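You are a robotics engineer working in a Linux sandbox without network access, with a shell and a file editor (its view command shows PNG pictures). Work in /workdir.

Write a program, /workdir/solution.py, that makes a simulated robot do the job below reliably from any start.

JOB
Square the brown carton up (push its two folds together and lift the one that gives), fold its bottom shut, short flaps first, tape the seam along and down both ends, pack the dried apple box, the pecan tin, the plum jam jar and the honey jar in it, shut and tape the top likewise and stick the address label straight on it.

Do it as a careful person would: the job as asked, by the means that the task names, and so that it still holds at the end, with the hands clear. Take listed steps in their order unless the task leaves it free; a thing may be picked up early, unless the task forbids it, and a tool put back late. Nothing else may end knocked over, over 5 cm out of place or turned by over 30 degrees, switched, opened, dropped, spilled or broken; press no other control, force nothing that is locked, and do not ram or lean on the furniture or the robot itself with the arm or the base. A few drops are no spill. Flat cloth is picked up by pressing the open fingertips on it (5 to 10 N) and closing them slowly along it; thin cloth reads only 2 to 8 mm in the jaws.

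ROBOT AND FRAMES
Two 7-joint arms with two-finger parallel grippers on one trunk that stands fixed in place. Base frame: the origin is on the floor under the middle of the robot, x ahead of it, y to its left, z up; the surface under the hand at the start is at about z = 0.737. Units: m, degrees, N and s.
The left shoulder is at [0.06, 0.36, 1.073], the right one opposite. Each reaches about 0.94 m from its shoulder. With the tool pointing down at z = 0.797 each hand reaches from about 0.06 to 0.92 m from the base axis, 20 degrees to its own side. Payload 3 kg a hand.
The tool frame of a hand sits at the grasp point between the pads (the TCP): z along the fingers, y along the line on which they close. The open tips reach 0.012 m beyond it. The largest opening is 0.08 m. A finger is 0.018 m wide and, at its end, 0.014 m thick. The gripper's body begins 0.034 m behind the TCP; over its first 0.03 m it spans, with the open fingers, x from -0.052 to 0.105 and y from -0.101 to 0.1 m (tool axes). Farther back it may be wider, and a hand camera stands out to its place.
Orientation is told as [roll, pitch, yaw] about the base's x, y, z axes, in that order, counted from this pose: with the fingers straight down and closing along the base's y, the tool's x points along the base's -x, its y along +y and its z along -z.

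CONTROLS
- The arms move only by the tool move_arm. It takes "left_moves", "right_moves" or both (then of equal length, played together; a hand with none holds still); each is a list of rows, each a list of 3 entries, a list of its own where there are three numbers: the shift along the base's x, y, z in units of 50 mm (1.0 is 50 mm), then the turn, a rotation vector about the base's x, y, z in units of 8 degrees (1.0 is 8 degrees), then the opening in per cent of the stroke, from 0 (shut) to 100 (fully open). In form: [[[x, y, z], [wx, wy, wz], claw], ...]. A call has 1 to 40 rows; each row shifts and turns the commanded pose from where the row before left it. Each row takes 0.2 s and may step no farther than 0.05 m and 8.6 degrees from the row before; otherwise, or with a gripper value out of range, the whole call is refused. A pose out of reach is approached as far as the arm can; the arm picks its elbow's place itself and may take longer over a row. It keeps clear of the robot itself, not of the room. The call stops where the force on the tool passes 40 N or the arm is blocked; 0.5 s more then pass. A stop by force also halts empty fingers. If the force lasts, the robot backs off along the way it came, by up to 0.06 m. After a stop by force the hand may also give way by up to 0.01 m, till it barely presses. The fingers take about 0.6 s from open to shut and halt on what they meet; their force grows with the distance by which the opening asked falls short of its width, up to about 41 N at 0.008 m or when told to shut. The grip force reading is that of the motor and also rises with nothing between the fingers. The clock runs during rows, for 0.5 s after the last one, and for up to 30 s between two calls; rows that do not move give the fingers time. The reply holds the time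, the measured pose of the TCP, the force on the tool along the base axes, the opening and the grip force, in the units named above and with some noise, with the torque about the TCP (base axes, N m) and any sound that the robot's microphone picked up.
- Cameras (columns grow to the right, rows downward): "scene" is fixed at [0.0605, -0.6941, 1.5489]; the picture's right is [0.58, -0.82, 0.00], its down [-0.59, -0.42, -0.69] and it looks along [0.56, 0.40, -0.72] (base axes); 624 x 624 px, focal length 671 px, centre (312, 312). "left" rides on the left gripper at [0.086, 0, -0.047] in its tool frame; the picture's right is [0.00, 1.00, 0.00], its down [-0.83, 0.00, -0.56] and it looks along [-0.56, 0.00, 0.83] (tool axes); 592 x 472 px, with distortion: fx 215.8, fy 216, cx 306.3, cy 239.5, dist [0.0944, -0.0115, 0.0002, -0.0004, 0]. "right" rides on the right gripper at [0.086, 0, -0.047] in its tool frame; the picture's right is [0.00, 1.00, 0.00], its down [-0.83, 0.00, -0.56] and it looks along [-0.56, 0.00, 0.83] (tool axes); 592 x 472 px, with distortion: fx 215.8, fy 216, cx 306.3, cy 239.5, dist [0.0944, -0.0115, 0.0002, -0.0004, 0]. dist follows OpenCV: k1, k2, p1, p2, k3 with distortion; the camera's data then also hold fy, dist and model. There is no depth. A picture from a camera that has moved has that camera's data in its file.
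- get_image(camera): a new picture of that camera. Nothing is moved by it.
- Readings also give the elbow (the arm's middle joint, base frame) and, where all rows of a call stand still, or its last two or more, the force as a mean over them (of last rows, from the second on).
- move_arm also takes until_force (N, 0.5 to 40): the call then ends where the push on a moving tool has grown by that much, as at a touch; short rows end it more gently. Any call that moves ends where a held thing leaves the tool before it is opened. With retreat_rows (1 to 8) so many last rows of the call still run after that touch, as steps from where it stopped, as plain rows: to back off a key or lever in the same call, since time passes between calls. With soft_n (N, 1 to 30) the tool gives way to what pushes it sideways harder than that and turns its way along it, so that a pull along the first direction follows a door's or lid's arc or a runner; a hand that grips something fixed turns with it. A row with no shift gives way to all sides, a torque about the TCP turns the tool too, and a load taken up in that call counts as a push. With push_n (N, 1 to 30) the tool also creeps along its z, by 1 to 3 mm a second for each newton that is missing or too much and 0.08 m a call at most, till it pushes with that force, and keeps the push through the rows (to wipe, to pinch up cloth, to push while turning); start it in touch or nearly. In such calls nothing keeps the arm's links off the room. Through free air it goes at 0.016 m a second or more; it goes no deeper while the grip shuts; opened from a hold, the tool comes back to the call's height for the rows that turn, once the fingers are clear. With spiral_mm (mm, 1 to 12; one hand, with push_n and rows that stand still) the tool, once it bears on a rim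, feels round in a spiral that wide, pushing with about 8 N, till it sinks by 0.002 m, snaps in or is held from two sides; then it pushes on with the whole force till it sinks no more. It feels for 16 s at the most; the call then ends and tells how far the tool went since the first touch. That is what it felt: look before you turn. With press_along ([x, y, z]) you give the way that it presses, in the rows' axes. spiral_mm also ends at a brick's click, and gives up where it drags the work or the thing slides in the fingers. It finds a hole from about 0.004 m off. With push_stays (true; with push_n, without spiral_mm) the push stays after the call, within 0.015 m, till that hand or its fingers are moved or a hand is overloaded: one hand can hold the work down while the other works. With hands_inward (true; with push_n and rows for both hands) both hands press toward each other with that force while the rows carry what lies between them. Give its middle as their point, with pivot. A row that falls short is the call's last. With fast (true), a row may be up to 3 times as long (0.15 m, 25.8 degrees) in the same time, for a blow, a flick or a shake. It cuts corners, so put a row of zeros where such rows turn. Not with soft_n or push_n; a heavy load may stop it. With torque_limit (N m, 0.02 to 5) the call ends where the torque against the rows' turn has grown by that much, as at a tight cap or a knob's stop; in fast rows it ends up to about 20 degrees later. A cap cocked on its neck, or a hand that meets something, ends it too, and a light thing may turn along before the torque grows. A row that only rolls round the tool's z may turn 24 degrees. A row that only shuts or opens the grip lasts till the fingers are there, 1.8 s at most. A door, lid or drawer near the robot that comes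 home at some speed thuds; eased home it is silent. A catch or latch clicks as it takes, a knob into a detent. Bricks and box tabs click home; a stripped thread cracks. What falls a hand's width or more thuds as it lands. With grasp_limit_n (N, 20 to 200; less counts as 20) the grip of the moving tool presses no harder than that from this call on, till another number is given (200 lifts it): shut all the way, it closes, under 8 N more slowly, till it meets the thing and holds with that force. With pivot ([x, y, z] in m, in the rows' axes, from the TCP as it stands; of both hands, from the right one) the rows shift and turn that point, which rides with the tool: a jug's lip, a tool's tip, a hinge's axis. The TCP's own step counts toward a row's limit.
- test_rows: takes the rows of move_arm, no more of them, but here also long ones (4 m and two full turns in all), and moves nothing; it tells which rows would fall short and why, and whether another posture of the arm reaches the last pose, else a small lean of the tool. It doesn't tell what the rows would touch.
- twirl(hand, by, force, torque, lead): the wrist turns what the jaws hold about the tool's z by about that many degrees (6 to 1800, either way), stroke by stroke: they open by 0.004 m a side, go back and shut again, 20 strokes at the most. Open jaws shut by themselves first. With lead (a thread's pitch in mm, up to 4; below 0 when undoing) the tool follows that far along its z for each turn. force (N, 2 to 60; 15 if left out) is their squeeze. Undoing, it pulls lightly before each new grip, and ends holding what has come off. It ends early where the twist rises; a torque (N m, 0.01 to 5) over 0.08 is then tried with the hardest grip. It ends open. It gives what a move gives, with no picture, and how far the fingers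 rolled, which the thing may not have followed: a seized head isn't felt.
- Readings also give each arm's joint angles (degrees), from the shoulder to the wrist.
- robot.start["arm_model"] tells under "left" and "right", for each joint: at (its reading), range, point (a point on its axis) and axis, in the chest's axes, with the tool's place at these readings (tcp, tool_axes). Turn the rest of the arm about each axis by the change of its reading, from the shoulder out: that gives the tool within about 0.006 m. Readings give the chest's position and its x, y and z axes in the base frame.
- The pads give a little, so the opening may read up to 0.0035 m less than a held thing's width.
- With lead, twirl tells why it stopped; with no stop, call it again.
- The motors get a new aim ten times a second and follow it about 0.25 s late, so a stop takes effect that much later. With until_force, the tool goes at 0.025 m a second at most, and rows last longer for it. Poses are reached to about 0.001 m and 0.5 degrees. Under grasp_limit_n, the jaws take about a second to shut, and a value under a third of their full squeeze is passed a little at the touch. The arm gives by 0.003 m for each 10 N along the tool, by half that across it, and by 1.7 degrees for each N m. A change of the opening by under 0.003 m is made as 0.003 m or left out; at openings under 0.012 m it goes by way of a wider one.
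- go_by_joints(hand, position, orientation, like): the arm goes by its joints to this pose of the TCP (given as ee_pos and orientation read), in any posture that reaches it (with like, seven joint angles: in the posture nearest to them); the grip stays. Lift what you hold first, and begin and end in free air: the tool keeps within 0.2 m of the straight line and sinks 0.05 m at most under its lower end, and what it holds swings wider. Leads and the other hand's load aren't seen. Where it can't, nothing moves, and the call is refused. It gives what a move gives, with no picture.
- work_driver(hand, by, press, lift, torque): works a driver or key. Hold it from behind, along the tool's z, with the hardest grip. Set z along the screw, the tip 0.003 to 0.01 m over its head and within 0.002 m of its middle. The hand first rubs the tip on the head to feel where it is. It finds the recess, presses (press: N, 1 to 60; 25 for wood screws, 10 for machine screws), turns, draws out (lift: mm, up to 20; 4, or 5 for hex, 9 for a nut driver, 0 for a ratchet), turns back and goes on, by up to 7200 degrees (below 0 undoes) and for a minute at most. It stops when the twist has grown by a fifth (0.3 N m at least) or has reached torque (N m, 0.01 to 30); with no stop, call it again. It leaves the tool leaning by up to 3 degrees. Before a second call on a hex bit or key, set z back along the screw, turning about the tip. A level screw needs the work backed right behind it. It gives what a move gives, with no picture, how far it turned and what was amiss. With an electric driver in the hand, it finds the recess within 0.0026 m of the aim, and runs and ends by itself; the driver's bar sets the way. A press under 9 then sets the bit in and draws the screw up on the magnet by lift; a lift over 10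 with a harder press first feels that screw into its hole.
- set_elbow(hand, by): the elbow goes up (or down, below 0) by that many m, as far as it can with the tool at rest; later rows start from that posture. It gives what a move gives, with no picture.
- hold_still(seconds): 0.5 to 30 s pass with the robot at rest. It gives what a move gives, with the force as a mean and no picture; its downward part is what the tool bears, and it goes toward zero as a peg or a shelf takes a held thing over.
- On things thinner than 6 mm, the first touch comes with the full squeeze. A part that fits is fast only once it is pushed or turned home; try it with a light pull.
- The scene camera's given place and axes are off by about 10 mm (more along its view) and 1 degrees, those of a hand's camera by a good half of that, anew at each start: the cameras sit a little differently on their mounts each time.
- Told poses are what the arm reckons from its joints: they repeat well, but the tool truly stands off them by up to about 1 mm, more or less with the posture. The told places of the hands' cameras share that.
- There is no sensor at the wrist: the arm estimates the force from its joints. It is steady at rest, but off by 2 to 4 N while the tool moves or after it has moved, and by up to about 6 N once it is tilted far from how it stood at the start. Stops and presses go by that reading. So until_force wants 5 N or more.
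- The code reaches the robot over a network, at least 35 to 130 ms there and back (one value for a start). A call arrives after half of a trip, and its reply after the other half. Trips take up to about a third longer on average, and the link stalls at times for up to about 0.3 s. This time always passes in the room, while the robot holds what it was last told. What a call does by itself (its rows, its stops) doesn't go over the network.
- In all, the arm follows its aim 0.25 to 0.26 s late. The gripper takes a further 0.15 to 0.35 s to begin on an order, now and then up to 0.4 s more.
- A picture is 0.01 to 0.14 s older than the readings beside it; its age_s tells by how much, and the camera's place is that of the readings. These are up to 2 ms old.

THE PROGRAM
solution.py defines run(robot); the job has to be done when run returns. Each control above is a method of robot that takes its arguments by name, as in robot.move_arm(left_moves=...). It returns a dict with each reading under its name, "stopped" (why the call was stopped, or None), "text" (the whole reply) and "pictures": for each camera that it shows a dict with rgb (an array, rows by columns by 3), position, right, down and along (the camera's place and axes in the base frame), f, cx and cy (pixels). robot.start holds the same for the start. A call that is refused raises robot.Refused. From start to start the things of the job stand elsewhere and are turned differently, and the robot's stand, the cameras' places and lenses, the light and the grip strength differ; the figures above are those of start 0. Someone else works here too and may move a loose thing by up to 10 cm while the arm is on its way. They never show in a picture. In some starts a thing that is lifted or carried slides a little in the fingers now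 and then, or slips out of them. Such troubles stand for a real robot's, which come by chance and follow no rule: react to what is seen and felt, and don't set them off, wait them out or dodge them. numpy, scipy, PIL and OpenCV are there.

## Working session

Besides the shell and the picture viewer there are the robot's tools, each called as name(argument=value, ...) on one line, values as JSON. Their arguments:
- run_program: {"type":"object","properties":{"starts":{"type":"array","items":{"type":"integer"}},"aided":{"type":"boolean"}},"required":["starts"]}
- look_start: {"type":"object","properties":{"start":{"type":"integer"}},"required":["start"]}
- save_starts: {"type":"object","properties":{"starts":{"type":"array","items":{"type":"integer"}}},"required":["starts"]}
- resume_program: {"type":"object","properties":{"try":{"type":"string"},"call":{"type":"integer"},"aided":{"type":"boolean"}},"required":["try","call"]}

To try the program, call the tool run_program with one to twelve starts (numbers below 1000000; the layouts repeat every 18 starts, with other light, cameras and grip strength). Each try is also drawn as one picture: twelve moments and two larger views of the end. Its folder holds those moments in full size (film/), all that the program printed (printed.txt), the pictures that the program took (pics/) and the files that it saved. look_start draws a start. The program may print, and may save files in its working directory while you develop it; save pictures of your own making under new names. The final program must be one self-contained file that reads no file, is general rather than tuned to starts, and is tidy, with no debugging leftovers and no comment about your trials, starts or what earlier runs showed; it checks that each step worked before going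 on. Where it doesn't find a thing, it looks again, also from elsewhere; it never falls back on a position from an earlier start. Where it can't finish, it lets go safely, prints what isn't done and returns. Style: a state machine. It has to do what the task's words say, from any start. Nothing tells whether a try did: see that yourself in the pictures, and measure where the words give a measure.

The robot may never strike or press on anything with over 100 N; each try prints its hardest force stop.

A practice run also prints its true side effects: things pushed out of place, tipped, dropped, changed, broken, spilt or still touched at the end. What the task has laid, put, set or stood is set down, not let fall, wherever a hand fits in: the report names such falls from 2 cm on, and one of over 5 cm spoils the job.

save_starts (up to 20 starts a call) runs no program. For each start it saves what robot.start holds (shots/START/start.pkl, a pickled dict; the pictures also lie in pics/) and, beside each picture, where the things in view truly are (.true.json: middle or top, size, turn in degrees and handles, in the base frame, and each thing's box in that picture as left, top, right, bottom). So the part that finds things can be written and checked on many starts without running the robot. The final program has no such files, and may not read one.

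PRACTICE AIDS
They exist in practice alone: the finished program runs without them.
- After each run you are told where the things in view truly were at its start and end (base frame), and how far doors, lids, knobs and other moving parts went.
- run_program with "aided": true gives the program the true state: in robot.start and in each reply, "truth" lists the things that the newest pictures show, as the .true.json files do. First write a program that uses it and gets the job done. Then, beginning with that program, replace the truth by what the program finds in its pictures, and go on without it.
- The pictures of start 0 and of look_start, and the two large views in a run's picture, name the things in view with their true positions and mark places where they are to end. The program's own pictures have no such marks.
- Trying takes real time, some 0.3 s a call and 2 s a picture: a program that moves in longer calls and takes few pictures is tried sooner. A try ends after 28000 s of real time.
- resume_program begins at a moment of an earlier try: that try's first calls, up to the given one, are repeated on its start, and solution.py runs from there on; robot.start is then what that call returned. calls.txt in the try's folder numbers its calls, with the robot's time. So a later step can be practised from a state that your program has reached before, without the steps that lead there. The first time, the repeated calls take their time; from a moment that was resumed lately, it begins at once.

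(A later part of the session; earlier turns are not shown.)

```bash
cd /workdir && sed -n 420,741p src/i_job.py
```

```text
    def see_held_gun(self):
        """The grasp as the left camera shows it: the gun may have slid or pivoted between the pads."""
        place, axes = self.arms.pose("right")
        _, found, _ = self.held["right"]

        def grasp(x):
            return GUN_GRASP[0] + vec(x[0], 0, x[1]), rot(Y, x[2]) @ GUN_GRASP[1]

        views = [self.look(place - 0.13 * axes[:, 0], 0.3, left=(self.carton.yaw - yaw, 70))[0] for yaw in (90, 50)]
        best, edges = fit(views, lambda x: [in_tool(part, grasp(x)) @ axes.T + place for part in found.shape.solid],
                          np.zeros(3), (0.01, 0.003, 2), "orange red", "not orange red", (20, 10, 5, 3))
        log('   held gun', best * (1000, 1000, 1), '%.2f' % edges, 'true', held_truth(place, axes))  #DEV
        self.held["right"] = GUN, found, grasp(best)
        if edges < 0.25 or norm(best / (0.02, 0.01, 6)) > 1:
            raise Trouble("the tape gun has slid in the fingers")
        return self.held["right"][2]

    def lay_tape(self, top, grasp):
        """Up the far end, along the seam and down the near end, then tilt the gun to cut."""
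        arms, carton, end = self.arms, self.carton, HALF_LENGTH

        def roll(stages, step):
            self.go(right=[rolling(x, top + z, facing, slope, grasp) for x, z, facing, slope in stages],
                    step=step, touching=True)
            log('      roller', self.roller() * 1000 - Z * top * 1000, rotvec(arms.pose("right")[1] @ arms.aim["right"][1].T) * 10)  #DEV
            if arms.opening("right") > 0.026:
                raise Trouble("the tape gun has caught on the carton")

        def hold(pose_of, force):
            self.approach(left=pose_of(top, 0.07), claw=100)
            self.go(left=[pose_of(top, 0)], step=0.01)
            arms.press("left", force)

        def meet_wall(expected, z, facing, slope):
            """Close in on an end until the wrist gives; returns where its wall is."""
            free = arms.pose("right")[1]
            for x in expected + cos(facing) * np.arange(0.009, -0.012, -0.0025):
                roll([(x, z, facing, slope)], 0.004)
                if abs(rotvec(arms.pose("right")[1] @ free.T) @ carton.axes[:, 1]) > 0.55:
                    return self.roller()[0] - cos(facing) * (ROLLER_RADIUS + 0.0012)
            raise Trouble("the roller did not meet the carton's end")

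        hold(seam_hold, 25)
        self.go(right=[gun_pose(0.147, top + z, 97, grasp) for z in (0.02, -0.046)], step=0.02)
        roll([(end + 0.018, -0.046, 0, 97)], 0.004)
        far = meet_wall(end, -0.046, 0, 97)
        near = far - 2 * end + 0.002
        roll([(far, 0, 0, 97)], 0.01)
        roll([(far, 0, 20, 88), (far, 0.001, 50, 78), (far, 0.003, 70, 75), (far - 0.005, 0.005, 90, 75)], 0.012)
        if not self.go(right=[gun_pose(far - 0.005, top, 75, grasp)], step=0.001, until_force=7):
            raise Trouble("the roller did not meet the flaps")
        higher = self.roller()[2] + 0.001 - ROLLER_RADIUS - top
        log('   far %.1f higher %.1f' % (far * 1000, higher * 1000))  #DEV
        grasp[0][0] -= 0.7 * higher
        roll([(0.11, 0, 90, 75), (0.08, 0, 90, 85), (0.05, 0, 90, 95), (0.02, 0, 90, 100)], 0.008)
        self.go(left=[seam_hold(top, 0.035)], step=0.02)
        self.go(left=[(vec(-0.05, 0.15, top + 0.07), seam_hold(top, 0)[1])])
        hold(edge_hold, 20)
        roll([(x, 0, 90, slope) for x, slope in np.linspace((0.02, 100), (-0.1, 40), 11)], 0.025)
        roll([(near + 0.004, 0, 90, 40), (near - 0.005, 0.005, 120, 40), (near - 0.011, 0.002, 150, 38),
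              (near - 0.013, -0.012, 180, 35)], 0.008)
        near = meet_wall(near, -0.012, 180, 35)
        log('   near %.1f' % (near * 1000))  #DEV
        roll([(near, -0.043, 180, 33)], 0.008)
        arms.heard = ""
        for slope in range(39, 58, 3):
            roll([(near, -0.043, 180, slope)], 0.02)
            if "snap" in arms.heard:
                break

    def roller(self):
        """Where the held gun's roller is, in the carton's frame."""
        place, axes = self.arms.pose("right")
        return self.carton.local(place + axes @ in_tool(ROLLER, self.held["right"][2]))

    def withdraw_gun(self, top):
        """Take the gun off the carton, and only then the hand that holds the carton down."""
        (x, _, z), grasp = self.roller(), self.held["right"][2]
        clear = np.clip(np.sign(x), -0.155, 0.148) if z < top + 0.005 else x
        place, axes = self.arms.pose("right")
        self.arms.move({"right": [(place + self.carton.axes @ vec(np.clip(clear - x, -0.012, 0.02), 0, 0.004), axes)]}, 0.015)
        slopes = (55, 80) if x < 0 else (97, 97)
        self.go(right=[gun_pose(clear, max(z, top + rise), slope, grasp) for rise, slope in zip((0.02, 0.07), slopes)],
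                step=0.015)
        self.lift("left", 0.08)

    def tape_is_on(self, top):
        """Whether tape stands out from the card on both flaps all along the seam, and down both ends."""
        carton, ends = self.carton, (-HALF_LENGTH, HALF_LENGTH)
        views = [self.look(carton.at(x, 0, top), 0.22, right=(carton.yaw + yaw, 35))[0] for x, yaw in zip(ends, (0, 170))]

        def contrast(view, points):
            beside = points + np.sign(points) * Y * 0.045
            hue = hues(cv2.blur(view.rgb, (3, 3)))
            on, off = (view.lookup(hue, view.project(carton.origin + p @ carton.axes.T)) for p in (points, beside))
            return np.linalg.norm(on - off, axis=1)

        seam = np.maximum(*(contrast(view, grid(span(0, 0.1, 0.02), (-0.011, 0.011), [top])) for view in views))
        tabs = [contrast(view, grid([x], (-0.008, 0.008), top - vec(0.022, 0.028, 0.034))) for view, x in zip(views, ends)]
        log('   tape', np.sort(seam)[:4] * 100, [np.sort(t)[[0, 3]] * 100 for t in tabs])  #DEV
        return min(np.percentile(part, 15) for part in (seam, *tabs)) > 0.13

    def flip(self):
        """Turn the carton over, unless its dark inside shows already."""
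        views = self.look_at_carton(BOTTOM_HINGE)
        self.see_carton(lambda: bottom_up(90, 90, 90), [()], (), views)
        top, = placed([grid(span(0, 0.1, 0.02), span(0, 0.06, 0.02), [BOTTOM_HINGE])], self.carton.pose, self.room.table)
        log('   dark', [view.lookup(view.mask("dark"), view.project(top)).mean() for view in views])  #DEV
        if np.mean([view.lookup(view.mask("dark"), view.project(top)) for view in views]) > 0.3:
            return "splay"
        self.make_room((self.closing.points, [self.carton.pose]))
        self.see_carton(lambda: bottom_up(90, 90, 90), [()], ())
        self.turn_in_clamp(flip_clamp, 180, 0.05, 60)
        self.note_carton(upright(*OPEN), self.carton.moved(FLIP_SHIFT).pose)
        return "flip"

    # ---- packing

    def see_top_flaps(self):
        """The angles of the top's right, left, far and near flap."""
        guesses = [(right, left, far, near) for far, near in ((0, 0), (0, 78), (78, 78)) for right, left in ((-52, 0), (0, 0))]
        return self.see_carton(upright, guesses + [(-52, 53, 85, 85), (53, 53, 85, 85)], (8, 4, 4, 4))

    def splay(self):
        """Bend the right flap out of the hand's way while the left hand steadies the carton."""
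        self.see_top_flaps()
        self.approach(left=flap_brace(0, 0.05), claw=40)
        self.go(left=[flap_brace(0)], step=0.02)
        self.arms.grip("left", 0, grasp_limit_n=200)
        self.go(left=[flap_brace(4)])
        self.approach(right=splay_push(7, 0.125, 12), claw=100)
        self.go(right=[splay_push(14, 0.06, 12), splay_push(0, 0.06, 12), splay_push(-15, 0.06, 12)], step=0.02)
        self.go(right=[splay_push(angle, 0.06) for angle in (-30, -45, -60, -75, -85)], step=0.02)
        self.arms.wait(6)
        self.go(right=[splay_push(angle, 0.06) for angle in (-60, -40, -25)] + [splay_push(-25, 0.14)], step=0.02)
        self.go(left=[flap_brace(0)])
        self.arms.grip("left", 40)
        self.go(left=[flap_brace(0, 0.06)])
        self.packing, self.reserved = True, self.reserved[:0]
        self.note_carton(upright(-52, 0, 0, 0), self.carton.pose)
        return "pack" if self.see_top_flaps()[0] < -35 else "splay"

    def pack(self):
        """Pack the next of the goods. One that has slipped into the carton is taken out again if it can be."""
        name = GOODS[len(self.packed)]

        def choose(found):
            for grasp in self.grasps(name, found, "right", packing=True, room=0):
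                return grasp
            raise Trouble(f"the right hand cannot take the {name} where it is")

        found = self.locate(name)
        if self.is_inside(found.origin) or not self.grasps(name, found, "right", packing=True):
            if self.shift_good(name, for_packing=True):
                return "pack"
            if self.is_inside(found.origin):
                return self.count_packed(name)
            raise Trouble(f"no hand can take the {name}")
        self.see_top_flaps()
        grasp = self.take(name, "right", choose)
        if name in JAR_LEAN:
            self.pack_jar(1 if name == JAM else -1, JAR_LEAN[name], grasp[0][2])
        else:
            self.pack_box(-1 if name == APPLES else 1, grasp[0][2])
        return "check_packed"

    def check_packed(self):
        name = GOODS[len(self.packed)]
        for along, away in ((0, 0.3), (0.06, 0.36), (-0.06, 0.36)):
            views = self.look(self.carton.at(along, 0, 0), away, right=(self.carton.yaw - 90, 5))
            found = self.match(name, views, self.carton.origin)
            if found.trust > 0.45 and self.is_inside(found.origin):
                self.room.things[name] = found
                return self.count_packed(name)
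        return "pack"

    def count_packed(self, name):
        self.packed.append(name)
        self.packing = len(self.packed) < len(GOODS)
        return "pack" if self.packing else "fold_top_short"

    def lower_gently(self, pose):
        if self.go(right=[pose], step=0.005, until_force=15):
            self.go(right=[raised(pose, 0.2)], step=0.02)
            raise Trouble("something lies in the way in the carton")

    def pack_box(self, end, height):
        """Set the box down as near its end of the carton as the hand gets, then push it the rest."""
        along, lean, push_lean = (0.019, 0, 8) if end > 0 else (0.026, 12, 0)
        floor = height + 0.013
        self.approach(right=box_slot(end, along - 0.016, 0.245, lean))
        self.go(right=[box_slot(end, along - 0.016, floor + 0.05, lean)], step=0.016)
        self.lower_gently(box_slot(end, along - 0.016, floor + 0.012, lean))
        self.go(right=[box_slot(end, along, floor + z, lean) for z in (0.005, 0)], step=0.015)
        self.release("right", 85)
        behind = by_tips(*box_slot(end, along + TIP * sin(lean) - 0.045, 0.024, push_lean))
        self.go(right=[box_slot(end, along - 0.008, floor + 0.032, lean)], step=0.015)
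        self.go(right=[raised(behind, height + 0.003)], claw=0)
        self.arms.grip("right", 0)
        self.go(right=[behind, box_slot(end, 0.008, 0.036, push_lean / 3)], step=0.008)
        for claw in (50, 100):
            self.arms.grip("right", claw)
        self.go(right=[box_slot(end, 0.013, 0.036)])
        self.go(right=[box_slot(end, 0, 0.045), box_slot(end, 0, 0.23)], claw=90)

    def pack_jar(self, side, lean, height):
        self.approach(right=jar_slot(side, lean, 0.265))
        self.go(right=[jar_slot(side, lean, height + 0.065)], step=0.016)
        self.lower_gently(jar_slot(side, lean, height + 0.015))
        self.go(right=[jar_slot(side, lean, height + 0.005)], step=0.005)
        self.release("right", 85)
        self.go(right=[jar_slot(side, lean, 0.24)])

    # ---- the top

    def fold_top_short(self):
        for end in (-1, 1):
            self.see_top_flaps()
            self.park("left")
            self.approach(right=raised(short_push(end, -10, 0.085, 45), 0.06), claw=40)
            self.go(right=[short_push(end, -10, 0.085, 45)], step=0.03)
            for stage in ((10, 0.085, 45), (25, 0.085, 42), (40, 0.085, 40), (60, 0.07, 28), (75, 0.06, 10)):
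                with contextlib.suppress(FellShort):
                    self.go(right=[short_push(end, *stage)], step=0.012)
            for stage in ((90, 0.05), (110, 0.04), (128, 0.04)):
                self.go(right=[short_push(end, *stage)], step=0.012)
            self.arms.wait(6)
            self.go(right=[short_push(end, *stage) for stage in ((100, 0.04), (80, 0.04), (50, 0.06), (20, 0.14))],
                    step=0.02)
        return "fold_top_long"

    def fold_top_long(self):
        """The right hand holds the short flaps down until the left flap lies over them, then folds its own."""
        def push(hand, *stages):
            self.go(**{hand: [long_push(hand, TOP_HINGE, *stage) for stage in stages]}, step=0.012)

        if min(self.see_top_flaps()[2:]) < 55:
            return "fold_top_short"
        ready = long_push("left", TOP_HINGE, -25, 0.08, 88)
        self.reach_across(ready)
        self.approach(left=ready, claw=100)
        self.approach(right=short_hold(0.11), claw=100)
        self.go(right=[short_hold(0.04)])
        self.go(right=[short_hold(-0.004)], step=0.01)
        for angle, radius in ((0, 0.078), (15, 0.078), (30, 0.076), (42, 0.07)):
            push("left", (angle, radius, 88))
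        place, axes = short_hold(0)
        self.go(right=[(place + vec(0, -0.01, 0.03), axes), (place + vec(0, -0.15, 0.13), axes)])
        push("left", (60, 0.062, 75), (80, 0.055, 60), (90, 0.052))
        self.arms.press("left", 20)
        self.approach(right=raised(long_push("right", TOP_HINGE, -75, 0.105, 75), 0.06))
        push("right", (-75, 0.105, 75), (-65, 0.075, 75))
        for pair in ((-45, -30), (-15, 0), (15, 30), (45, 60), (75, 90)):
            push("right", *((a, min(0.072, 0.09 - a * 0.00045), min(75, 110 - a * 0.6)) for a in pair))
        self.set_long_flaps(TOP_HINGE, 0.05)
        self.note_carton(upright(53, 53, 80, 80), self.carton.pose)
        return "tape_top"

    def tape_top(self):
        return self.tape(TOP_HINGE + BOARD / 2, lambda right, left: upright(right, left, 85, 85),
                         "fold_top_long", "tape_top", "label")

    # ---- the label

    def label(self):
        feeder = self.room.things[LABEL]
        hand, camera = max(itertools.product(HANDS, (Y, -Y)), key=lambda way: min(
            self.fits(way[0], feeder(label_pinch(-0.04, 0.01, way[1]))[0], 50, LABEL),
            ease(way[0], *feeder(label_pinch(0, 0.03, way[1]))[0]),
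            ease(way[0], *self.carton(label_lay(-0.02, 0.1, 50, way[1]))[0]), 0.03))
        views = [self.look(feeder.at(-0.02, 0, FEEDER_HEIGHT), 0.24, **{hand: (feeder.yaw + yaw, 30)})[0]
                 for yaw in (35, -35)]
        feeder = self.locate(LABEL, views)

        def pinch(*stages, **options):
            self.arms.move({hand: feeder(*(label_pinch(*stage, camera) for stage in stages))}, **options)

        self.travel({hand: feeder(label_pinch(-0.04, 0.08, camera))[0]}, claw=50)
        pinch((-0.03, 0.01))
        pinch((0, 0.01), step=0.01)
        pinch((0.003, 0.017), claw=0, step=0.001, grasp_limit_n=20)
        self.arms.wait(0.5)
        pinch((0, 0.04), (-0.03, 0.07), step=0.01)
        pinch((-0.08, 0.16), step=0.02)
        self.arms.move({hand: blend(hand, self.arms.pose(hand), self.carton(label_lay(-0.014, 0.13, 55, camera))[0])}, 0.03)
        self.go(**{hand: [label_lay(0.061 - np.sqrt(0.109 ** 2 - height ** 2), height, lean, camera)
                          for height, lean in ((0.09, 53), (0.07, 50), (0.05, 46), (0.035, 44))]}, step=0.01)
        place, axes = label_lay(-0.046, 0.026, 42, camera)
        self.go(**{hand: [(place, axes)]}, step=0.004)
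        up = axes[:, 1] * np.sign(axes[2, 1])
        self.go(**{hand: [(place + up * 0.006, axes)]}, claw=15, step=0.002, grasp_limit_n=200)
        self.go(**{hand: [(place + up * 0.02, axes)]}, claw=50, step=0.005)
        self.go(**{hand: [(place + up * 0.02 - X * 0.035, axes)]}, step=0.004)
        self.go(**{hand: [(place + up * 0.02 + vec(-0.055, 0, 0.05), axes)]}, step=0.01)
        self.see_laid_label()
        return "press_label"

    def see_laid_label(self):
        middle = self.carton.at(0, 0.04, TOP_HINGE + BOARD / 2)
        places = grid(span(middle[0], 0.08, 0.01), span(middle[1], 0.08, 0.01), [0])
        for yaw in (0, 70, -70):
            found = LAID_LABEL.find(self.look(middle, 0.24, right=(self.carton.yaw + yaw, 15)), middle[2], places)
            log('   label', self.carton.local(found.origin) * 1000, '%.1f trust %.2f' % (found.yaw - self.carton.yaw, found.trust), true_pose(LABEL) is not None and (found.pose - true_pose(LABEL)) * (1000, 1000, 1))  #DEV
            if found.trust > SURE:
                return found
        raise Trouble("the label is not on the carton")

    def press_label(self):
        label = self.see_laid_label()
        for along in (0, 0.023, 0.046, -0.023, -0.046):
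            pose, = label((vec(along, 0, TIP + 0.003), DOWN))
            self.travel({"right": raised(pose, 0.022)}, claw=35)
            self.arms.move({"right": [pose]}, 0.012)
            self.arms.press("right", 10)
            self.lift("right", 0.03)
        self.see_laid_label()
        return "done"


def run(robot):
    Job(robot).run()
```

```bash
cd /workdir && cat src/c_vision.py src/d_things.py
```

```text
# --------------------------------------------------------------------------- pictures

CAMERA_AT = vec(0.086, 0, -0.047)
CAMERA_AXES = rot(Y, -34.1) @ rot(Z, 90)
USUAL_TABLE = 0.74


def hues(rgb):
    """Log red/green and log blue/green: the colour without its brightness."""
    level = np.log(rgb + 4.0)
    return level[..., ::2] - level[..., 1:2]


def commonest(hue):
    if len(hue) < 100:
        raise Trouble("the table and the carton are not in view")
    close = np.linalg.norm(hue[::5, None] - hue, axis=2) < 0.06
    return np.median(hue[close[close.sum(1).argmax()]], 0)


class Camera:
    """What is learnt about one hand camera: its mount's error, its colour cast and how it shows table and card."""

    def __init__(self):
        self.mount = np.zeros(6)
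        self.gain = np.ones(3, np.float32)
        self.table_hue = self.card_hue = None

    def balance(self, samples):
        """Learn the colours from samples that are mostly table and card."""
        hue = hues(samples[samples.mean(1) > 55])
        warmth = hue @ vec(0.4, -0.92)
        card, table = commonest(hue[warmth > 0.26]), commonest(hue[warmth < 0.1])
        cast = vec(0.57 * card[0] - 0.115, 0.2 * (card[1] + table[1]) + 0.06)
        self.gain = np.exp(-np.float32([cast[0], 0, cast[1]]))
        self.table_hue, self.card_hue = table - cast, card - cast


class View:
    """One undistorted picture of a hand camera, sorted into colours."""

    def __init__(self, camera, picture, hand_pose, opening):
        self.camera = camera
        self.told_place = np.array(picture["position"], float)
        told = np.array([picture[k] for k in ("right", "down", "along")], float).T
        self.told_axes = Rotation.from_matrix(told).as_matrix()
        self.focal = vec(picture["f"], picture.get("fy", picture["f"]))
        self.centre = vec(picture["cx"], picture["cy"])
        lens = np.array([[self.focal[0], 0, self.centre[0]], [0, self.focal[1], self.centre[1]], [0, 0, 1]])
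        raw = np.asarray(picture["rgb"], np.float32)
        self.size = raw.shape[1::-1]
        maps = cv2.initUndistortRectifyMap(lens, vec(*picture.get("dist", [0] * 5)), None, lens, self.size, cv2.CV_32F)
        rgb = np.clip(cv2.remap(raw, *maps, cv2.INTER_CUBIC), 0, 255)
        framed = cv2.erode(cv2.remap(np.ones(raw.shape[:2], np.uint8), *maps, cv2.INTER_NEAREST), np.ones((5, 5)))
        self.valid = (framed > 0) & ~self.cover(self.fingers(hand_pose, opening))
        if camera.table_hue is None:
            pixels = self.project(grid(span(0.6, 0.2, 0.01), span(-0.2, 0.45, 0.01), [USUAL_TABLE]))
            camera.balance(self.lookup(cv2.blur(rgb, (5, 5)), pixels)[self.lookup(self.valid, pixels)])
        self.rgb = rgb * camera.gain
        self.colours = self.sort_colours()

    @staticmethod
    def fingers(hand_pose, opening):
        place, axes = hand_pose
        parts = []
        for s in (1, -1):
            rings = [[(x, s * (opening / 2 + y), z) for x in (-0.016, 0.016) for y in (-0.006, thick)]
                     for z, thick in ((0.019, 0.021), (-0.05, 0.04))]
            parts.append(np.array(rings) @ axes.T + place)
        return parts

    def sort_colours(self):
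        sharp, soft = (cv2.GaussianBlur(self.rgb, (0, 0), blur) for blur in (0.8, 2.5))
        table, card = self.camera.table_hue, self.camera.card_hue
        off_table, off_card = (np.linalg.norm(hues(sharp) - hue, axis=2) for hue in (table, card))
        plain = self.valid & ((off_table < 0.06) | (off_card < 0.1))
        level = np.percentile(sharp.mean(2)[plain], 70) if plain.sum() > 2000 else 135.0

        def polar(rgb):
            a, b = np.moveaxis(hues(rgb), 2, 0)
            return np.degrees(np.arctan2(b, a)), np.hypot(a, b), rgb.mean(2) / level

        def tinted(image, first, last, weakest, darkest):
            return ((image[0] - first) % 360 < last - first) & (image[1] > weakest) & (image[2] > darkest)

        sharp, soft = polar(sharp), polar(soft)
        _, strength, light = sharp
        white = (strength < np.minimum(0.2, 1.5 * off_table)) & (light > min(1.2, 205 / level))
        cream = tinted(soft, -112, -62, 0.12, min(1.25, 200 / level))
        colours = {
            "table": (off_table < 0.15) & (light > 0.3) & (light < 1.5) & ~white,
            "card": tinted(sharp, bearing(card) - 18, bearing(card) + 18, 0.52 * norm(card), 0.15)
            & (strength < norm(card) + 0.31),
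            "orange": tinted(sharp, -95, -42, max(0.68, norm(card) + 0.22), 0.15),
            "red": tinted(sharp, -45, 40, 0.5, 0.25) | tinted(sharp, -58, -45, 0.9, 0.25),
            "green": tinted(sharp, -172, -108, 0.3, 0.09) & (off_table > 0.2),
            "blue": tinted(sharp, 100, 165, 0.36, 0.15) & (off_table > 0.2),
            "plum": tinted(sharp, -20, 48, 0.5, 0.09),
            "pink": tinted(soft, -52, 30, 0.1, 0.85) & (soft[1] < 0.6),
            "cream": cream,
            "white": white,
            "paper": white | (strength < np.minimum(0.2, 0.8 * off_table)) & (light > 0.75),
            "dark": light < 0.55,
        }
        return {name: mask & self.valid for name, mask in colours.items()}

    def into(self, solid):
        """Within an open carton, let its shaded card stand in for the table."""
        shade = self.cover(solid) & self.mask("dark") & self.mask("not green blue plum")
        self.colours["table"] |= shade
        self.colours["orange"] &= ~shade

    def mask(self, names):
        """Pixels of any of the named colours; 'not' before them gives all others."""
        words = names.split()
        hit = np.any([self.colours[w] for w in words if w != "not"], axis=0)
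        return self.valid & ~hit if words[0] == "not" else hit

    def pose(self):
        mount = self.camera.mount
        return self.told_place + self.told_axes @ mount[:3], self.told_axes @ matrix(mount[3:])

    def project(self, points):
        place, axes = self.pose()
        local = (points - place) @ axes
        return local[..., :2] / np.maximum(local[..., 2:], 0.01) * self.focal + self.centre

    def cover(self, solid):
        """The pixels that the solid would cover."""
        image = np.zeros(self.size[::-1], np.uint8)
        for part in solid:
            corners = np.round(16 * self.project(part.reshape(-1, 3))).astype(np.int32)
            cv2.fillConvexPoly(image, cv2.convexHull(corners), 1, shift=4)
        return image > 0

    def lookup(self, image, pixels):
        """The image's values at these pixels, zero outside it."""
        x, y = np.moveaxis(np.rint(pixels).astype(np.int32), -1, 0)
        inside = (x >= 0) & (y >= 0) & (x < self.size[0]) & (y < self.size[1])
        return (image[y * inside, x * inside].T * inside.T).T


# --------------------------------------------------------------------------- model fitting

def corners_of(solid):
    return np.concatenate([part.reshape(-1, 3) for part in solid])


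def outline(view, solid, spacing=5.0):
    """Points of the solid's outline: (corner, corner, share) each, their pixels and outward normals."""
    first, second, start = [], [], 0
    for part in solid:
        k = part.shape[1]
        ring = np.arange(k) + start
        first += [ring, ring + k, ring]
        second += [np.roll(ring, -1), np.roll(ring, -1) + k, ring + k]
        start += 2 * k
    first, second = np.concatenate(first), np.concatenate(second)
    corners = corners_of(solid)
    flat = view.project(corners)
    run = flat[second] - flat[first]
    length = np.linalg.norm(run, axis=1)
    count = np.clip(np.round(length / spacing), 0, 60).astype(int)
    edge = np.repeat(np.arange(len(count)), count)
    share = ((np.arange(len(edge)) - np.repeat(np.cumsum(count) - count, count) + 0.5) / count[edge])[:, None]
    pixels = view.project(corners[first[edge]] * (1 - share) + corners[second[edge]] * share)
    normals = run[edge, ::-1] * (1, -1) / length[edge, None]
    free = np.ones((2, len(edge)), bool)
    probes = np.array([pixels + 0.05 * normals, pixels - 0.05 * normals])
    for part in solid:
        hull = cv2.convexHull(view.project(part.reshape(-1, 3)).astype(np.float32))[:, 0].astype(float)
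        inward = (np.roll(hull, -1, 0) - hull)[:, ::-1] * (-1, 1)
        free &= ~(probes @ inward.T > (hull * inward).sum(1)).all(2)
    normals *= np.where(free[0], 1, -1)[:, None]
    cover = view.cover(solid)
    keep = (free[0] ^ free[1]) & view.lookup(view.valid & ~cover, pixels + 4 * normals)
    keep &= view.lookup(view.valid & cover, pixels - 4 * normals)
    return (first[edge][keep], second[edge][keep], share[keep]), pixels[keep], normals[keep]


def find_edges(view, pixels, normals, inner, outer, reach):
    """How far along each normal the inner colours give way to the outer ones (nan: nowhere)."""
    if not len(pixels):
        return np.zeros(0)
    steps = np.arange(-reach - 5, reach + 6)
    lines = pixels[:, None] + steps[None, :, None] * normals[:, None]
    is_in, is_out = (view.lookup(view.mask(names), lines).astype(float) for names in (inner, outer))
    at = np.arange(5, len(steps) - 5)
    score = sum(is_in[:, at - k] for k in range(1, 5)) * sum(is_out[:, at + k] for k in range(1, 5)) / 16
    best = (score - 0.2 * (steps[at] / reach) ** 2).argmax(1)
    rows = np.arange(len(pixels))
    near = lines[rows[:, None], best[:, None] + np.arange(1, 10)].astype(np.float32)
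    profile = cv2.remap(view.rgb, near[..., 0], near[..., 1], cv2.INTER_LINEAR)
    inside, outside = profile[:, :2].mean(1), profile[:, -2:].mean(1)
    grey = outside / (np.linalg.norm(outside, axis=1, keepdims=True) + 1e-6)
    change = inside - outside
    change -= 0.85 * grey * (change * grey).sum(1, keepdims=True)
    drop = np.maximum(-np.diff((profile * change[:, None]).sum(2)), 0) ** 2
    fine = (drop * (np.arange(8) - 3.5)).sum(1) / (drop.sum(1) + 1e-6)
    return np.where(score[rows, best] >= 0.5, steps[at][best] + fine, np.nan)


def fit(views, model, guess, slack, inner, outer="table", reaches=(10, 5, 3)):
    """Adjust the numbers of a model, each within about its slack, to the outlines in the views.

    Returns them and the share of the outline that was found where the model has it.
    """
    guess, slack = np.array(guess, float), np.array(slack, float)
    shift = np.zeros(len(guess))
    for reach in reaches:
        solid = model(guess + shift * slack)
        marks, total = [], 0
        for view in views:
            (i, j, share), pixels, normals = outline(view, solid)
            offset = find_edges(view, pixels, normals, inner, outer, reach)
            ok = np.isfinite(offset)
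            total += len(ok)
            marks.append((view, i[ok], j[ok], share[ok], normals[ok], (pixels * normals).sum(1)[ok] + offset[ok]))

        def misses(s):
            corners = corners_of(model(guess + s * slack))
            return np.concatenate([(v.project(corners[i] * (1 - t) + corners[j] * t) * n).sum(1) - seen
                                   for v, i, j, t, n, seen in marks])

        here = misses(shift)
        slope = np.array([(misses(shift + 0.01 * e) - here) / 0.01 for e in np.eye(len(shift))]).T
        for scale in np.geomspace(reach / 2, max(0.6, reach / 6), 6):
            weighted = slope.T / (1 + (here / scale) ** 2)
            shift -= np.linalg.solve(weighted @ slope + 2 * np.eye(len(shift)), weighted @ here + 2 * shift)
            here = misses(shift)
    fit.debug = here  #DEV
    return guess + shift * slack, (np.abs(here) < 1.5).sum() / max(total, 20)


def scores(views, probes, poses, height):
    """How well each pose (x, y, yaw) puts the probes (points, colours, weight) on their colours."""
    total = np.zeros(len(poses))
    c, s = cos(poses[:, 2:]), sin(poses[:, 2:])
    for points, names, weight in probes:
        x, y, z = np.asarray(points, float).reshape(-1, 3).T
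        world = np.stack([poses[:, :1] + c * x - s * y, poses[:, 1:2] + s * x + c * y, height + z + 0 * c], -1)
        hits = seen = 0
        for view in views:
            code = view.lookup(view.valid + view.mask(names).astype(np.uint8), view.project(world))
            hits, seen = hits + (code > 1).sum(1), seen + (code > 0).sum(1)
        total += weight * hits / np.maximum(seen, 0.7 * len(x))
    return total


def grid(*axes):
    return np.stack(np.meshgrid(*axes, indexing="ij"), -1).reshape(-1, len(axes)).astype(float)


def span(middle, half, step):
    return middle + np.arange(-round(half / step), round(half / step) + 1) * step


def search(views, probes, poses, height):
    score = scores(views, probes, poses, height)
    return poses[score.argmax()], score.max()


def frame(length, width, z, count=5):
    """Points round a rectangle."""
    along, across = np.linspace(-1, 1, count) * 0.8, (-1, 1)
    return np.vstack([grid(along, across, [0]), grid(across, along, [0])]) * (length / 2, width / 2, 0) + Z * z


def circle(radius, z):
    return drum(radius, 0, z=z)[0, ::2]


# --------------------------------------------------------------------------- the things

class Shape:
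    """One way that a thing can rest: its solid, the blocks that bound it and the colours on and round it."""

    def __init__(self, solid, probes, turns, inner, outer="table", bounds=None):
        self.solid, self.probes, self.turns = solid, probes, turns
        self.inner, self.outer, self.bounds = inner, outer, bounds or solid
        self.size = np.ptp(corners_of(solid), axis=0)

    def find(self, views, table, places):
        """The best match among the places (x, y, 0) on a table of that height."""
        first = scores(views, self.probes[:2], places, table)
        poses = (places[np.argsort(-first)[:500], None] + grid([0], [0], self.turns)).reshape(-1, 3)
        score, matches = scores(views, self.probes, poses, table), []
        while len(matches) < 4 and score.max() >= (0.45 if matches else 0):
            guess = poses[score.argmax()]
            pose, edges = fit(views, lambda p: placed(self.solid, p, table), guess, (0.01, 0.01, 8),
                              self.inner, self.outer)
            met = [scores(views, [probe], pose[None], table)[0] for probe in self.probes]
            weakest = min(share / probe[2] for share, probe in zip(met, self.probes) if probe[2] > 0.25)
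            matches.append(Found(self, pose, table, (0.6 * sum(met) + 0.4 * edges) * min(1, 0.7 + weakest)))
            score[np.linalg.norm((poses - guess)[:, :2], axis=1) < 0.05] = 0
        return max(matches, key=lambda match: match.trust)


class Frame:
    """A level frame on the table."""

    def __init__(self, pose, table):
        self.pose, self.yaw = vec(*pose[:3]), pose[2]
        self.origin, self.axes = vec(pose[0], pose[1], table), rot(Z, pose[2])

    def at(self, x, y, z):
        return self.origin + self.axes @ vec(x, y, z)

    def moved(self, along):
        return Frame([*self.at(along, 0, 0)[:2], self.yaw], self.origin[2])

    def __call__(self, *poses):
        """These tool poses, given in this frame, in the base frame."""
        return [(self.origin + self.axes @ place, self.axes @ axes) for place, axes in poses]

    def local(self, points):
        return (points - self.origin) @ self.axes


class Found(Frame):
    """Where a thing was seen, and how far the pictures bear that out (0 to 1)."""

    def __init__(self, shape, pose, table, trust):
        super().__init__(pose, table)
        self.shape, self.trust = shape, trust
        self.blocks = placed(shape.bounds, pose, table)


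def box_shape(length, width, height, colour):
    probes = [(frame(length - 0.012, width - 0.008, height - 0.004), colour, 0.4),
              (grid(span(0, 0.04, 0.01), (-0.01, 0.01), [height / 2]), colour + " white", 0.3),
              (frame(length + 0.04, width + 0.04, height / 2), "not " + colour, 0.3)]
    bounds = [block(length + 0.005, width + 0.005, height)]
    return Shape([block(length, width, height)], probes, range(0, 180, 10), "not table card", bounds=bounds)


def jar_shape(top):
    probes = [(np.vstack([circle(0.008, JAR_HEIGHT), circle(0.016, JAR_HEIGHT)]), top, 0.5),
              (circle(0.02, JAR_HEIGHT / 2), "not table", 0.2),
              (circle(0.042, JAR_HEIGHT), "not white " + top, 0.3)]
    bounds = [drum(JAR_RADIUS + 0.004, JAR_HEIGHT)]
    return Shape([drum(JAR_RADIUS, JAR_HEIGHT)], probes, [0], "not table", bounds=bounds)


def lying_jar_shapes(colour):
    """x points to the lid. The label may hide the body's colour, and the outline is almost square: both ways are tried."""
    def back(*along):
        return np.vstack([grid(along, [sin(a) * JAR_RADIUS], [(1 + cos(a)) * JAR_RADIUS]) for a in range(-40, 41, 20)])

    around = circle(0.05, JAR_RADIUS)
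    probes = [(back(0.011, 0.017, 0.024), colour, 0.28), (back(-0.02, -0.011, -0.002), colour + " paper cream", 0.14),
              (frame(0.05, 0.044, JAR_RADIUS), "not table", 0.26), (around, "not " + colour, 0.14), (around, "table", 0.18)]
    solid = resting([drum(JAR_RADIUS, JAR_HEIGHT, z=-JAR_HEIGHT / 2)], rot(Y, 90))
    return [Shape(solid, probes, np.r_[span(way, 40, 10), span(way + 180, 40, 10)], "not table",
                  bounds=[block(0.062, 0.056, 2 * JAR_RADIUS)]) for way in (0, 90)]


def gun_shape():
    """The origin is the middle of the roll; x points to the nose."""
    handle = block(0.127, 0.021, 0.027, -0.1255, -0.027, 0.016)
    probes = [(circle(0.02, 0.057), "red", 0.3), (circle(0.047, 0.056), "orange", 0.3),
              (grid(span(-0.13, 0.05, 0.01), [-0.027], [0.04]), "red pink", 0.4)]
    bounds = [drum(0.058, 0.058), handle, block(0.08, 0.06, 0.058, 0.08, -0.045)]
    return Shape([drum(0.054, 0.049, z=0.006), handle], probes, range(0, 360, 4), "orange red", bounds=bounds)


def overturned_gun_shape():
    """The tape gun with its side plate up, which hides half of the roll."""
    handle = block(0.127, 0.021, 0.027, -0.1255, 0.027, 0.01)
    rim = circle(0.045, 0.052)
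    probes = [(rim, "not table", 0.15), (rim, "orange", 0.05), (rim[rim[:, 1] < -0.02], "orange", 0.26),
              (grid(span(-0.135, 0.04, 0.01), [0.027], [0.033]), "red pink", 0.3),
              (grid(span(-0.01, 0.05, 0.025), (0.005, 0.03), [0.057]), "not orange red", 0.26)]
    bounds = [drum(0.058, 0.062), handle, block(0.08, 0.06, 0.07, 0.08, 0.045)]
    solid = [drum(0.054, 0.049, z=0.004), handle, block(0.11, 0.058, 0.002, -0.022, 0.016, 0.054)]
    return Shape(solid, probes, range(0, 360, 4), "not table", bounds=bounds)


def standing_gun_shape():
    """The tape gun on its roller and the end of its handle, with the side plate to its left."""
    probes = [(circle(0.018, 0.1), "orange card", 0.14), (circle(0.03, 0.08), "orange red card", 0.26),
              (grid(span(-0.135, 0.04, 0.01), [0], [0.02]), "red pink", 0.3),
              (grid(span(-0.14, 0.03, 0.015), (-0.04, 0.04), [0.01]), "table", 0.1),
              (grid(span(0, 0.03, 0.015), (-0.06, 0.06), [0.07]), "not orange red", 0.2)]
    parts = gun_shape().solid + [block(0.11, 0.058, 0.002, -0.022, -0.016)]
    solid = resting([part - Z * 0.03 for part in parts], rot(Y, -7) @ rot(X, 90))
    return Shape(solid, probes, range(0, 360, 4), "not table", bounds=[block(0.32, 0.06, 0.115, -0.035)])


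def label_shape():
    """The label on its feeder; x points from its free end into the feeder."""
    probes = [(frame(0.104, 0.068, FEEDER_HEIGHT), "white", 0.5),
              (frame(0.14, 0.1, FEEDER_HEIGHT), "table dark card", 0.5)]
    return Shape([block(0.115, 0.077, 0.001, z=FEEDER_HEIGHT)], probes, range(-72, 73, 6), "white", "table dark card",
                 [block(0.142, 0.12, FEEDER_HEIGHT + 0.003, 0.014)])


def laid_label_shape():
    probes = [(frame(0.104, 0.068, 0), "white", 0.5), (frame(0.14, 0.1, 0), "not white", 0.5)]
    return Shape([block(0.115, 0.077, 0.001)], probes, range(-90, 90, 6), "white", "not white")


def leaflet_shape():
    """The origin is the middle of its lower edge; x points to where it leans."""
    up = vec(sin(28), 0, cos(28))
    across = span(0, 0.2, 0.025)
    probes = [(grid([0], (-0.02, 0, 0.02), [0]) + up * 0.015, "paper", 0.05),
              (grid([-0.015], (-0.02, 0, 0.02), [0]), "table card", 0.05),
              (np.vstack([grid([0], across, [0]) + up * rise for rise in (0.015, 0.04)]), "paper", 0.4),
              (grid([-0.015], across, [0]), "table card", 0.3),
              (grid([0.01], (-0.25, -0.235, 0.235, 0.25), [0]), "not paper", 0.2)]
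    board, with_stand = (slab(-Y * 0.211, Y * 0.422, up * 0.3, np.cross(Y, up) * depth) for depth in (0.003, 0.17))
    return Shape([board], probes, range(-45, 46, 3), "paper", bounds=[with_stand])


JAR_RADIUS, JAR_HEIGHT, FEEDER_HEIGHT = 0.0255, 0.057, 0.075
APPLES, PECANS, JAM, HONEY = GOODS = ("dried apple box", "pecan tin", "plum jam jar", "honey jar")
CARTON, GUN, LABEL, LEAFLET = "carton", "tape gun", "address label", "leaflet"
STANDING_GUN, LAID_LABEL = standing_gun_shape(), laid_label_shape()
SHAPES = {
    APPLES: [box_shape(0.105, 0.052, 0.034, "green"), box_shape(0.105, 0.034, 0.052, "green")],
    PECANS: [box_shape(0.09, 0.054, 0.03, "blue"), box_shape(0.09, 0.03, 0.054, "blue")],
    JAM: [jar_shape("pink"), *lying_jar_shapes("plum"), jar_shape("plum")],
    HONEY: [jar_shape("cream"), *lying_jar_shapes("orange"), jar_shape("orange")],
    GUN: [gun_shape(), overturned_gun_shape(), STANDING_GUN],
    LABEL: [label_shape()],
    LEAFLET: [leaflet_shape()],
}


def table_outline(views, table):
    """The corners of the table's top: it lies where the most of its colour and the least of others is seen."""
    xs, ys, poses, score = span(0.75, 0.6, 0.01), span(-0.2, 0.9, 0.01), [], []
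    says = [1.0 * view.mask("table") - view.mask("not table paper card") for view in views]
    for yaw in range(-20, 21):
        cells = grid(xs, ys, [table]) @ rot(Z, yaw).T
        votes = np.sign(sum(view.lookup(say, view.project(cells)) for view, say in zip(views, says)))
        score.append(cv2.blur(votes.reshape(len(xs), -1), (121, 71), borderType=cv2.BORDER_CONSTANT).ravel())
        poses.append(cells + Z * (yaw - table))
    pose = np.array(poses)[score > np.max(score) - 0.006].mean(0)
    return placed([block(0.695, 1.2, 1.0, z=-0.5)], pose, table)[0]
```

```bash
cd /workdir && ls -d runs/084* && cat tools/lyingset.py tools/lying.py src/z_dev.py; cat exp/tip2.py
```

```text
runs/084_start1107
runs/084_start1108
runs/084_start1109
runs/084_start1110
runs/084_start1111
runs/084_start1112
runs/084_start1113
runs/084_start1114
"""collect shots with lying jars -> data/lying.pkl"""
exec(open('/workdir/tools/st.py').read())
out=[]
for d in sorted(glob.glob('/workdir/runs/0[7-9]*_start*')):
    run=d.split('/')[-1]
    if not os.path.exists(d+'/shots.pkl') or not os.path.exists(d+'/states.txt'): continue
    if run[:3]!='083' and not any('jar' in l and ('tilt9' in l or 'tilt8' in l) for l in open(d+'/log.txt')): continue
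    S=shots(run); L=[l.split() for l in open(d+'/states.txt')]
    for n,s in S.items():
        for name in (JAM,HONEY):
            t=s['T'].get(name)
            if t and 60<t['tilt']<120:
                st=[l for l in L if int(l[0])<n][-1]
                if st[1]=='survey': st=L[1]
                s2=dict(s); s2['pic']=dict(s['pic'])
                out.append((run,n,name,st[2],s2))
    print(run,len(out))
pickle.dump(out,open('/workdir/data/lying.pkl','wb'))
"""evaluate lying jar matches; arg 'v' draws crops"""
exec(open('/workdir/tools/st.py').read())
log=lambda *a:0
D=pickle.load(open('/workdir/data/lying.pkl','rb')); ims=[]; seen=set(); R=[]
for run,n,name,st,s in D:
    j=Job(_R()); load(j,st); v=view(j,s); t=s['T'][name]; c=vec(*t['centre']); px=v.project(c)
    key=(run,name,*np.round(np.r_[v.told_place,c]/.03))
    if key in seen or not v.lookup(cv2.erode(v.valid.astype(np.uint8),np.ones((25,25))),px[None])[0] or norm(c-v.told_place)>.55: continue
    seen.add(key)
    if CARTON in j.room.things and distance(np.linspace(c,v.told_place,40),j.carton.blocks[0]).min()<0.01: continue
    for g in GOODS:
        if g in TR and g in j.room.things and g!=name: j.room.things[g]=Found(SHAPES[g][0],true_pose(g),j.room.table,1)
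    m=j.match(name,[v]); near=j.match(name,[v],c,.03)
    ok=norm((m.origin-c)[:2])<.012 and m.shape in SHAPES[name][1:3] and abs(wrap(m.yaw-t['yaw']+90,180))<25
    R.append((ok and m.trust>SURE, not ok and m.trust>SURE, near.trust))
    if 'n' in sys.argv:
        if n%2 or run[:3]!='083': continue
    elif 'q' not in sys.argv or not R[-1][0]: print(len(ims),run[-4:],n,name[:4],'d%.2f'%norm(c-v.told_place),'OK' if ok else 'no','%.2f'%m.trust,'near %.2f s%d'%(near.trust,SHAPES[name].index(near.shape)),_f((near.origin-c)[:2],1000),'yaw %.0f'%wrap(near.yaw-t['yaw']+90,180))
    else: continue
    h=int(.06*216/norm(c-v.told_place)*1.1)
    a=draw(v,[placed(near.shape.solid,near.pose,j.room.table)] if 0 else ()); b=a.copy(); b[v.mask('table')]=(0,90,90); b[v.mask('white')]=255; b[v.mask('red' if name==JAM else 'cream')]=(255,0,0); b[v.mask('plum' if name==JAM else 'orange')]=(255,0,255)
    ims.append(cv2.putText(np.vstack([cv2.resize(cv2.getRectSubPix(i,(2*h,2*h),tuple(px)),(130,130),interpolation=cv2.INTER_CUBIC) for i in (a,b)]),str(len(ims)),(2,14),0,.5,(255,255,0),1))
R=np.array(R); print('found',R[:,0].sum(),'false',R[:,1].sum(),'of',len(R),'mean trust %.2f'%R[:,2].mean())
if ims: sheet(ims,12)


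# ======================================================================= DEV ONLY
import pickle, base64, time, traceback, sys, zlib
np.set_printoptions(precision=1, suppress=True, linewidth=200)
TR = {}; FRESH = {}; NC = [0]; SHOTS = []
def log(*a):
    with open('log.txt', 'a') as f: print(*a, file=f)
def _f(v, k=1, d=0): return ','.join('%.*f' % (d, x * k) for x in v)
def _angles():
    return ' '.join(''.join(w[0] for w in n.split()[2:]) + '%d' % t['now'] for n, t in sorted(FRESH.items()) if 'now' in t and 'carton' in n and abs(t['now']) >= 2 and abs(t['now'] - 90) > 1 and 'back wall' not in n and 'right wall' not in n)
def _carton():
    t = FRESH.get('brown carton')
    return 'c%s y%.0f t%d' % (_f(t['centre'], 1000), t['yaw'], t['tilt']) if t else ''
def _take(r):
    tr = r.get('truth') or []
    if isinstance(tr, dict): tr = tr['things']
    FRESH.clear(); FRESH.update({t['name']: t for t in tr}); TR.update(FRESH)
def _where():
    f = sys._getframe(2); out = []
    while f:
        if isinstance(f.f_locals.get('self'), Worker) and f.f_code.co_name not in ('go', 'both', 'run', 'wrapped', 'push_long_flaps', 'roll', 'push', 'pinch'): out.append(f.f_code.co_name)
        f = f.f_back
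    return out[0] if out and out[0] != 'travel' else '>' + (out[1] if len(out) > 1 else '')
_call = Arms.call
def call(self, control, **k):
    NC[0] += 1
    try: r = _call(self, control, **k)
    except Trouble as e: log('#%d REFUSED' % NC[0], str(e)[:200]); raise
    _take(r)
    if control == 'get_image':
        h = k['camera']; p = dict(r['pictures'][h]); p['rgb'] = cv2.imencode('.png', np.asarray(p['rgb']))[1]
        with open('shots.pkl', 'ab') as f: pickle.dump(dict(n=NC[0], hand=h, pic=p, pose=self.pose(h), w=self.opening(h), T=dict(FRESH), tag=_where(), state=STATE[0]), f)
        log('#%d pic' % NC[0], h); return r
    hs = [h for h in HANDS if h + '_moves' in k or k.get('hand') == h or control == 'hold_still']
    s = ' | '.join('%s %s F%s w%.0f' % (h[0].upper(), _f(r[h + '_ee_pos'], 1000), _f(r[h + '_force']), r[h + '_grip_width'] * 1000) + (' M%s' % _f(r[h + '_moment'], 1, 1) if norm(r[h + '_moment']) > .45 else '') + (' e%.0f' % (1000 * norm(self.aim[h][0] - self.pose(h)[0])) if control == 'move_arm' and len(k[h + '_moves']) < 40 and norm(self.aim[h][0] - self.pose(h)[0]) > .003 else '') for h in hs)
    extra = ' '.join(l for l in r['text'].split('\n') if not l.startswith(('left_', 'right_', 'chest', 't:')) and 'joints allow' not in l and ' so far' not in l)
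    log('#%d' % NC[0], _where(), s, _angles(), _carton(), ('!! ' + extra[:230]) if extra.strip() and control != 'set_elbow' else '', '' if control in ('move_arm', 'hold_still') else control.upper())
    if 'reach' in extra or control == 'set_elbow' or control == 'go_by_joints' or any(r[h + '_joint angles'][5] < -5 or r[h + '_elbow'][2] < 1.15 for h in hs): log('    joints', *[_f(r[h + '_joint angles']) for h in hs])
    return r
Arms.call = call
def true_pose(name):
    t = FRESH.get({GUN: 'red tape gun'}.get(name, name)) or TR.get({GUN: 'red tape gun'}.get(name, name))
    if not t: return None
    p = vec(*t['centre'][:2], t['yaw'] + (90 if name in (LABEL, LEAFLET) else 0))
    p[:2] += (rot(Z, p[2]) @ {GUN: vec(.036, .0095 * cos(t['tilt']), 0), LEAFLET: vec(-.091, 0, 0)}.get(name, 0 * X))[:2]
    return p
def held_truth(place, axes):
    t = FRESH.get('red tape gun')
    return t and (GUN_GRASP[1] @ ((vec(*t['centre']) - place) @ axes) + GUN_GRASP[0]) * 1000 - (-36, -9.5, 29)
_match = Worker.match
def match(self, name, *a, **k):
    m = _match(self, name, *a, **k); p = true_pose(name)
    log('   see', name, _f(m.pose, 1, 3), 'trust %.2f' % m.trust, 'shape%d' % SHAPES[name].index(m.shape), '' if p is None else 'err %s %.1f' % (_f(m.pose[:2] - p[:2], 1000), 0 if 'jar' in name else wrap(m.yaw - p[2], 180)), 'tilt%d' % TR[name]['tilt'] if TR.get(name, {}).get('tilt', 0) > 5 and name != LEAFLET else '')
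    return m
Worker.match = match
_see = Worker.see_carton
def see_carton(self, *a, **k):
    r = _see(self, *a, **k); c = self.carton; s = ''
    for a, b in (('brown carton left wall', 'brown carton right wall'), ('brown carton', 'brown carton back wall')):
        if a in FRESH and b in FRESH: s = 'err %s' % _f(c.pose[:2] - (vec(*FRESH[a]['centre']) + FRESH[b]['centre'])[:2] / 2, 1000)
    if 'brown carton' in FRESH: s += ' yaw %.1f' % wrap(c.yaw - FRESH['brown carton']['yaw'], 180)
    log('   see carton', _f(c.pose, 1, 3), r, 'trust %.2f' % c.trust, s, '|', _angles()); return r
Worker.see_carton = see_carton
STATE = ['']
def dump(job):
    d = {k: v for k, v in job.__dict__.items() if k not in ('arms', 'room', 'squaring', 'closing', 'held', 'reserved')}
    d['gun_place'] = job.gun_place and job.gun_place.pose
    d['cams'] = {h: c.__dict__ for h, c in job.arms.cameras.items()}; d['claw'] = job.arms.claw
    d['room'] = job.room.table, job.room.top, {n: (f.pose, f.shape.solid if n == CARTON else SHAPES[n].index(f.shape)) for n, f in job.room.things.items()}
    return base64.b64encode(zlib.compress(pickle.dumps(d))).decode()
def load(job, text):
    d = pickle.loads(zlib.decompress(base64.b64decode(text)))
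    for h, c in d.pop('cams').items(): job.arms.cameras[h].__dict__.update({'card_hue': vec(.19, -.51), **c})
    job.packing = d.get('packing', False); d.pop('res', 0); d.pop('flip_shift', 0)
    job.arms.claw = d.pop('claw'); z, top, things = d.pop('room'); job.room = Room(z, top)
    for n, (p, s) in things.items():
        if n == CARTON: job.note_carton(s, p)
        else: job.room.things[n] = Found(SHAPES[n][s], p, z, 1)
    d['gun_place'] = Found(SHAPES[GUN][0], things[GUN][0] if d['gun_place'] is None else d['gun_place'], z, 1) if GUN in things or d['gun_place'] is not None else None
    d.pop('visits'); job.__dict__.update(d)
def _wrap(name):
    inner = getattr(Job, name)
    def wrapped(self):
        STATE[0] = name
        log('== %s @%d t%.0f real%.0f' % (name, NC[0], self.arms.reading['t'], time.time() - T0))
        with open('states.txt', 'a') as f: print(NC[0], name, dump(self), file=f)
        if name == STOP: raise SystemExit
        try: return inner(self)
        except Trouble as e:
            log('TROUBLE', name, e); NT[0] += 1
            if NT[0] > MAXT: raise SystemExit
            raise
    setattr(Job, name, wrapped)
for _n in Job.STEPS: _wrap(_n)
_feel = Job.feel_table
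def feel(self):
    z = self.room.table; _feel(self); t = TR.get('red tape gun') or TR.get('pecan tin')
    if t: log('   table seen %.1f felt %.1f' % tuple(1000 * (v - t['foot_top_z'][0]) for v in (z, self.room.table)))
Job.feel_table = feel
T0 = time.time(); NT = [0]; STOP = None; RESUME = None; MAXT = 2
def run(robot):
    _take(robot.start); job = Job(robot)
    try:
        if RESUME: NC[0] = RESUME[0]; load(job, RESUME[2]); job.run(RESUME[1])
        else: job.run()
    except SystemExit: pass
    except Exception: log('CRASH', traceback.format_exc())
    log('END', STATE[0], 't%.0f real%.0f' % (job.arms.reading['t'], time.time() - T0))

_survey = Job.survey
def survey(self):
    nxt = _survey(self); room = self.room
    rng = np.random.default_rng(int(1e5 * abs(self.arms.robot.start['left_ee_pos'][1])))
    for name in (HONEY, JAM):
        f = room.things[name]; ways = []
        for hand in HANDS:
            for g in self.grasps(name, f, hand, room=0.001):
                if g[1][2, 2] < -.999: ways.append((hand, g))
        places = room.places(0.02, 0.07); plan = None
        for _ in range(3000):
            if not ways: break
            hand, g = ways[rng.integers(len(ways))]; p = places[rng.integers(len(places))] + Z * rng.uniform(-180, 180)
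            if norm((p - f.pose)[:2]) > .4: continue
            place, axes = Found(f.shape, p, room.table, 1)(g)[0]; pose = (place + Z * .007, rot(axes[:, 1], 58) @ axes)
            if pose[1][2, 0] < 0: pose = (pose[0], rot(axes[:, 1], -58) @ axes)
            if self.fits(hand, pose, 100, name) > .012 and room.clearance(place[None] - Z * .03, room.others(name)) > .05: plan = hand, g, pose; break
        if not plan: continue
        hand, g, pose = plan
        try:
            self.take(name, hand, lambda f: g)
            self.travel({hand: raised(pose, .04)}); self.arms.move({hand: [pose]}, .01)
            _, f, _ = self.release(hand, 100); self.arms.move({hand: [raised(backed(pose, .04), .05)]}, .02)
        except Trouble as e:
            log('TIPFAIL', e); self.recover(); continue
        room.things[name] = Found(SHAPES[name][1], [*pose[0][:2], bearing(-pose[1][:, 2])], room.table, 1)
    self.park(*HANDS)
    return nxt
Job.survey = survey
```

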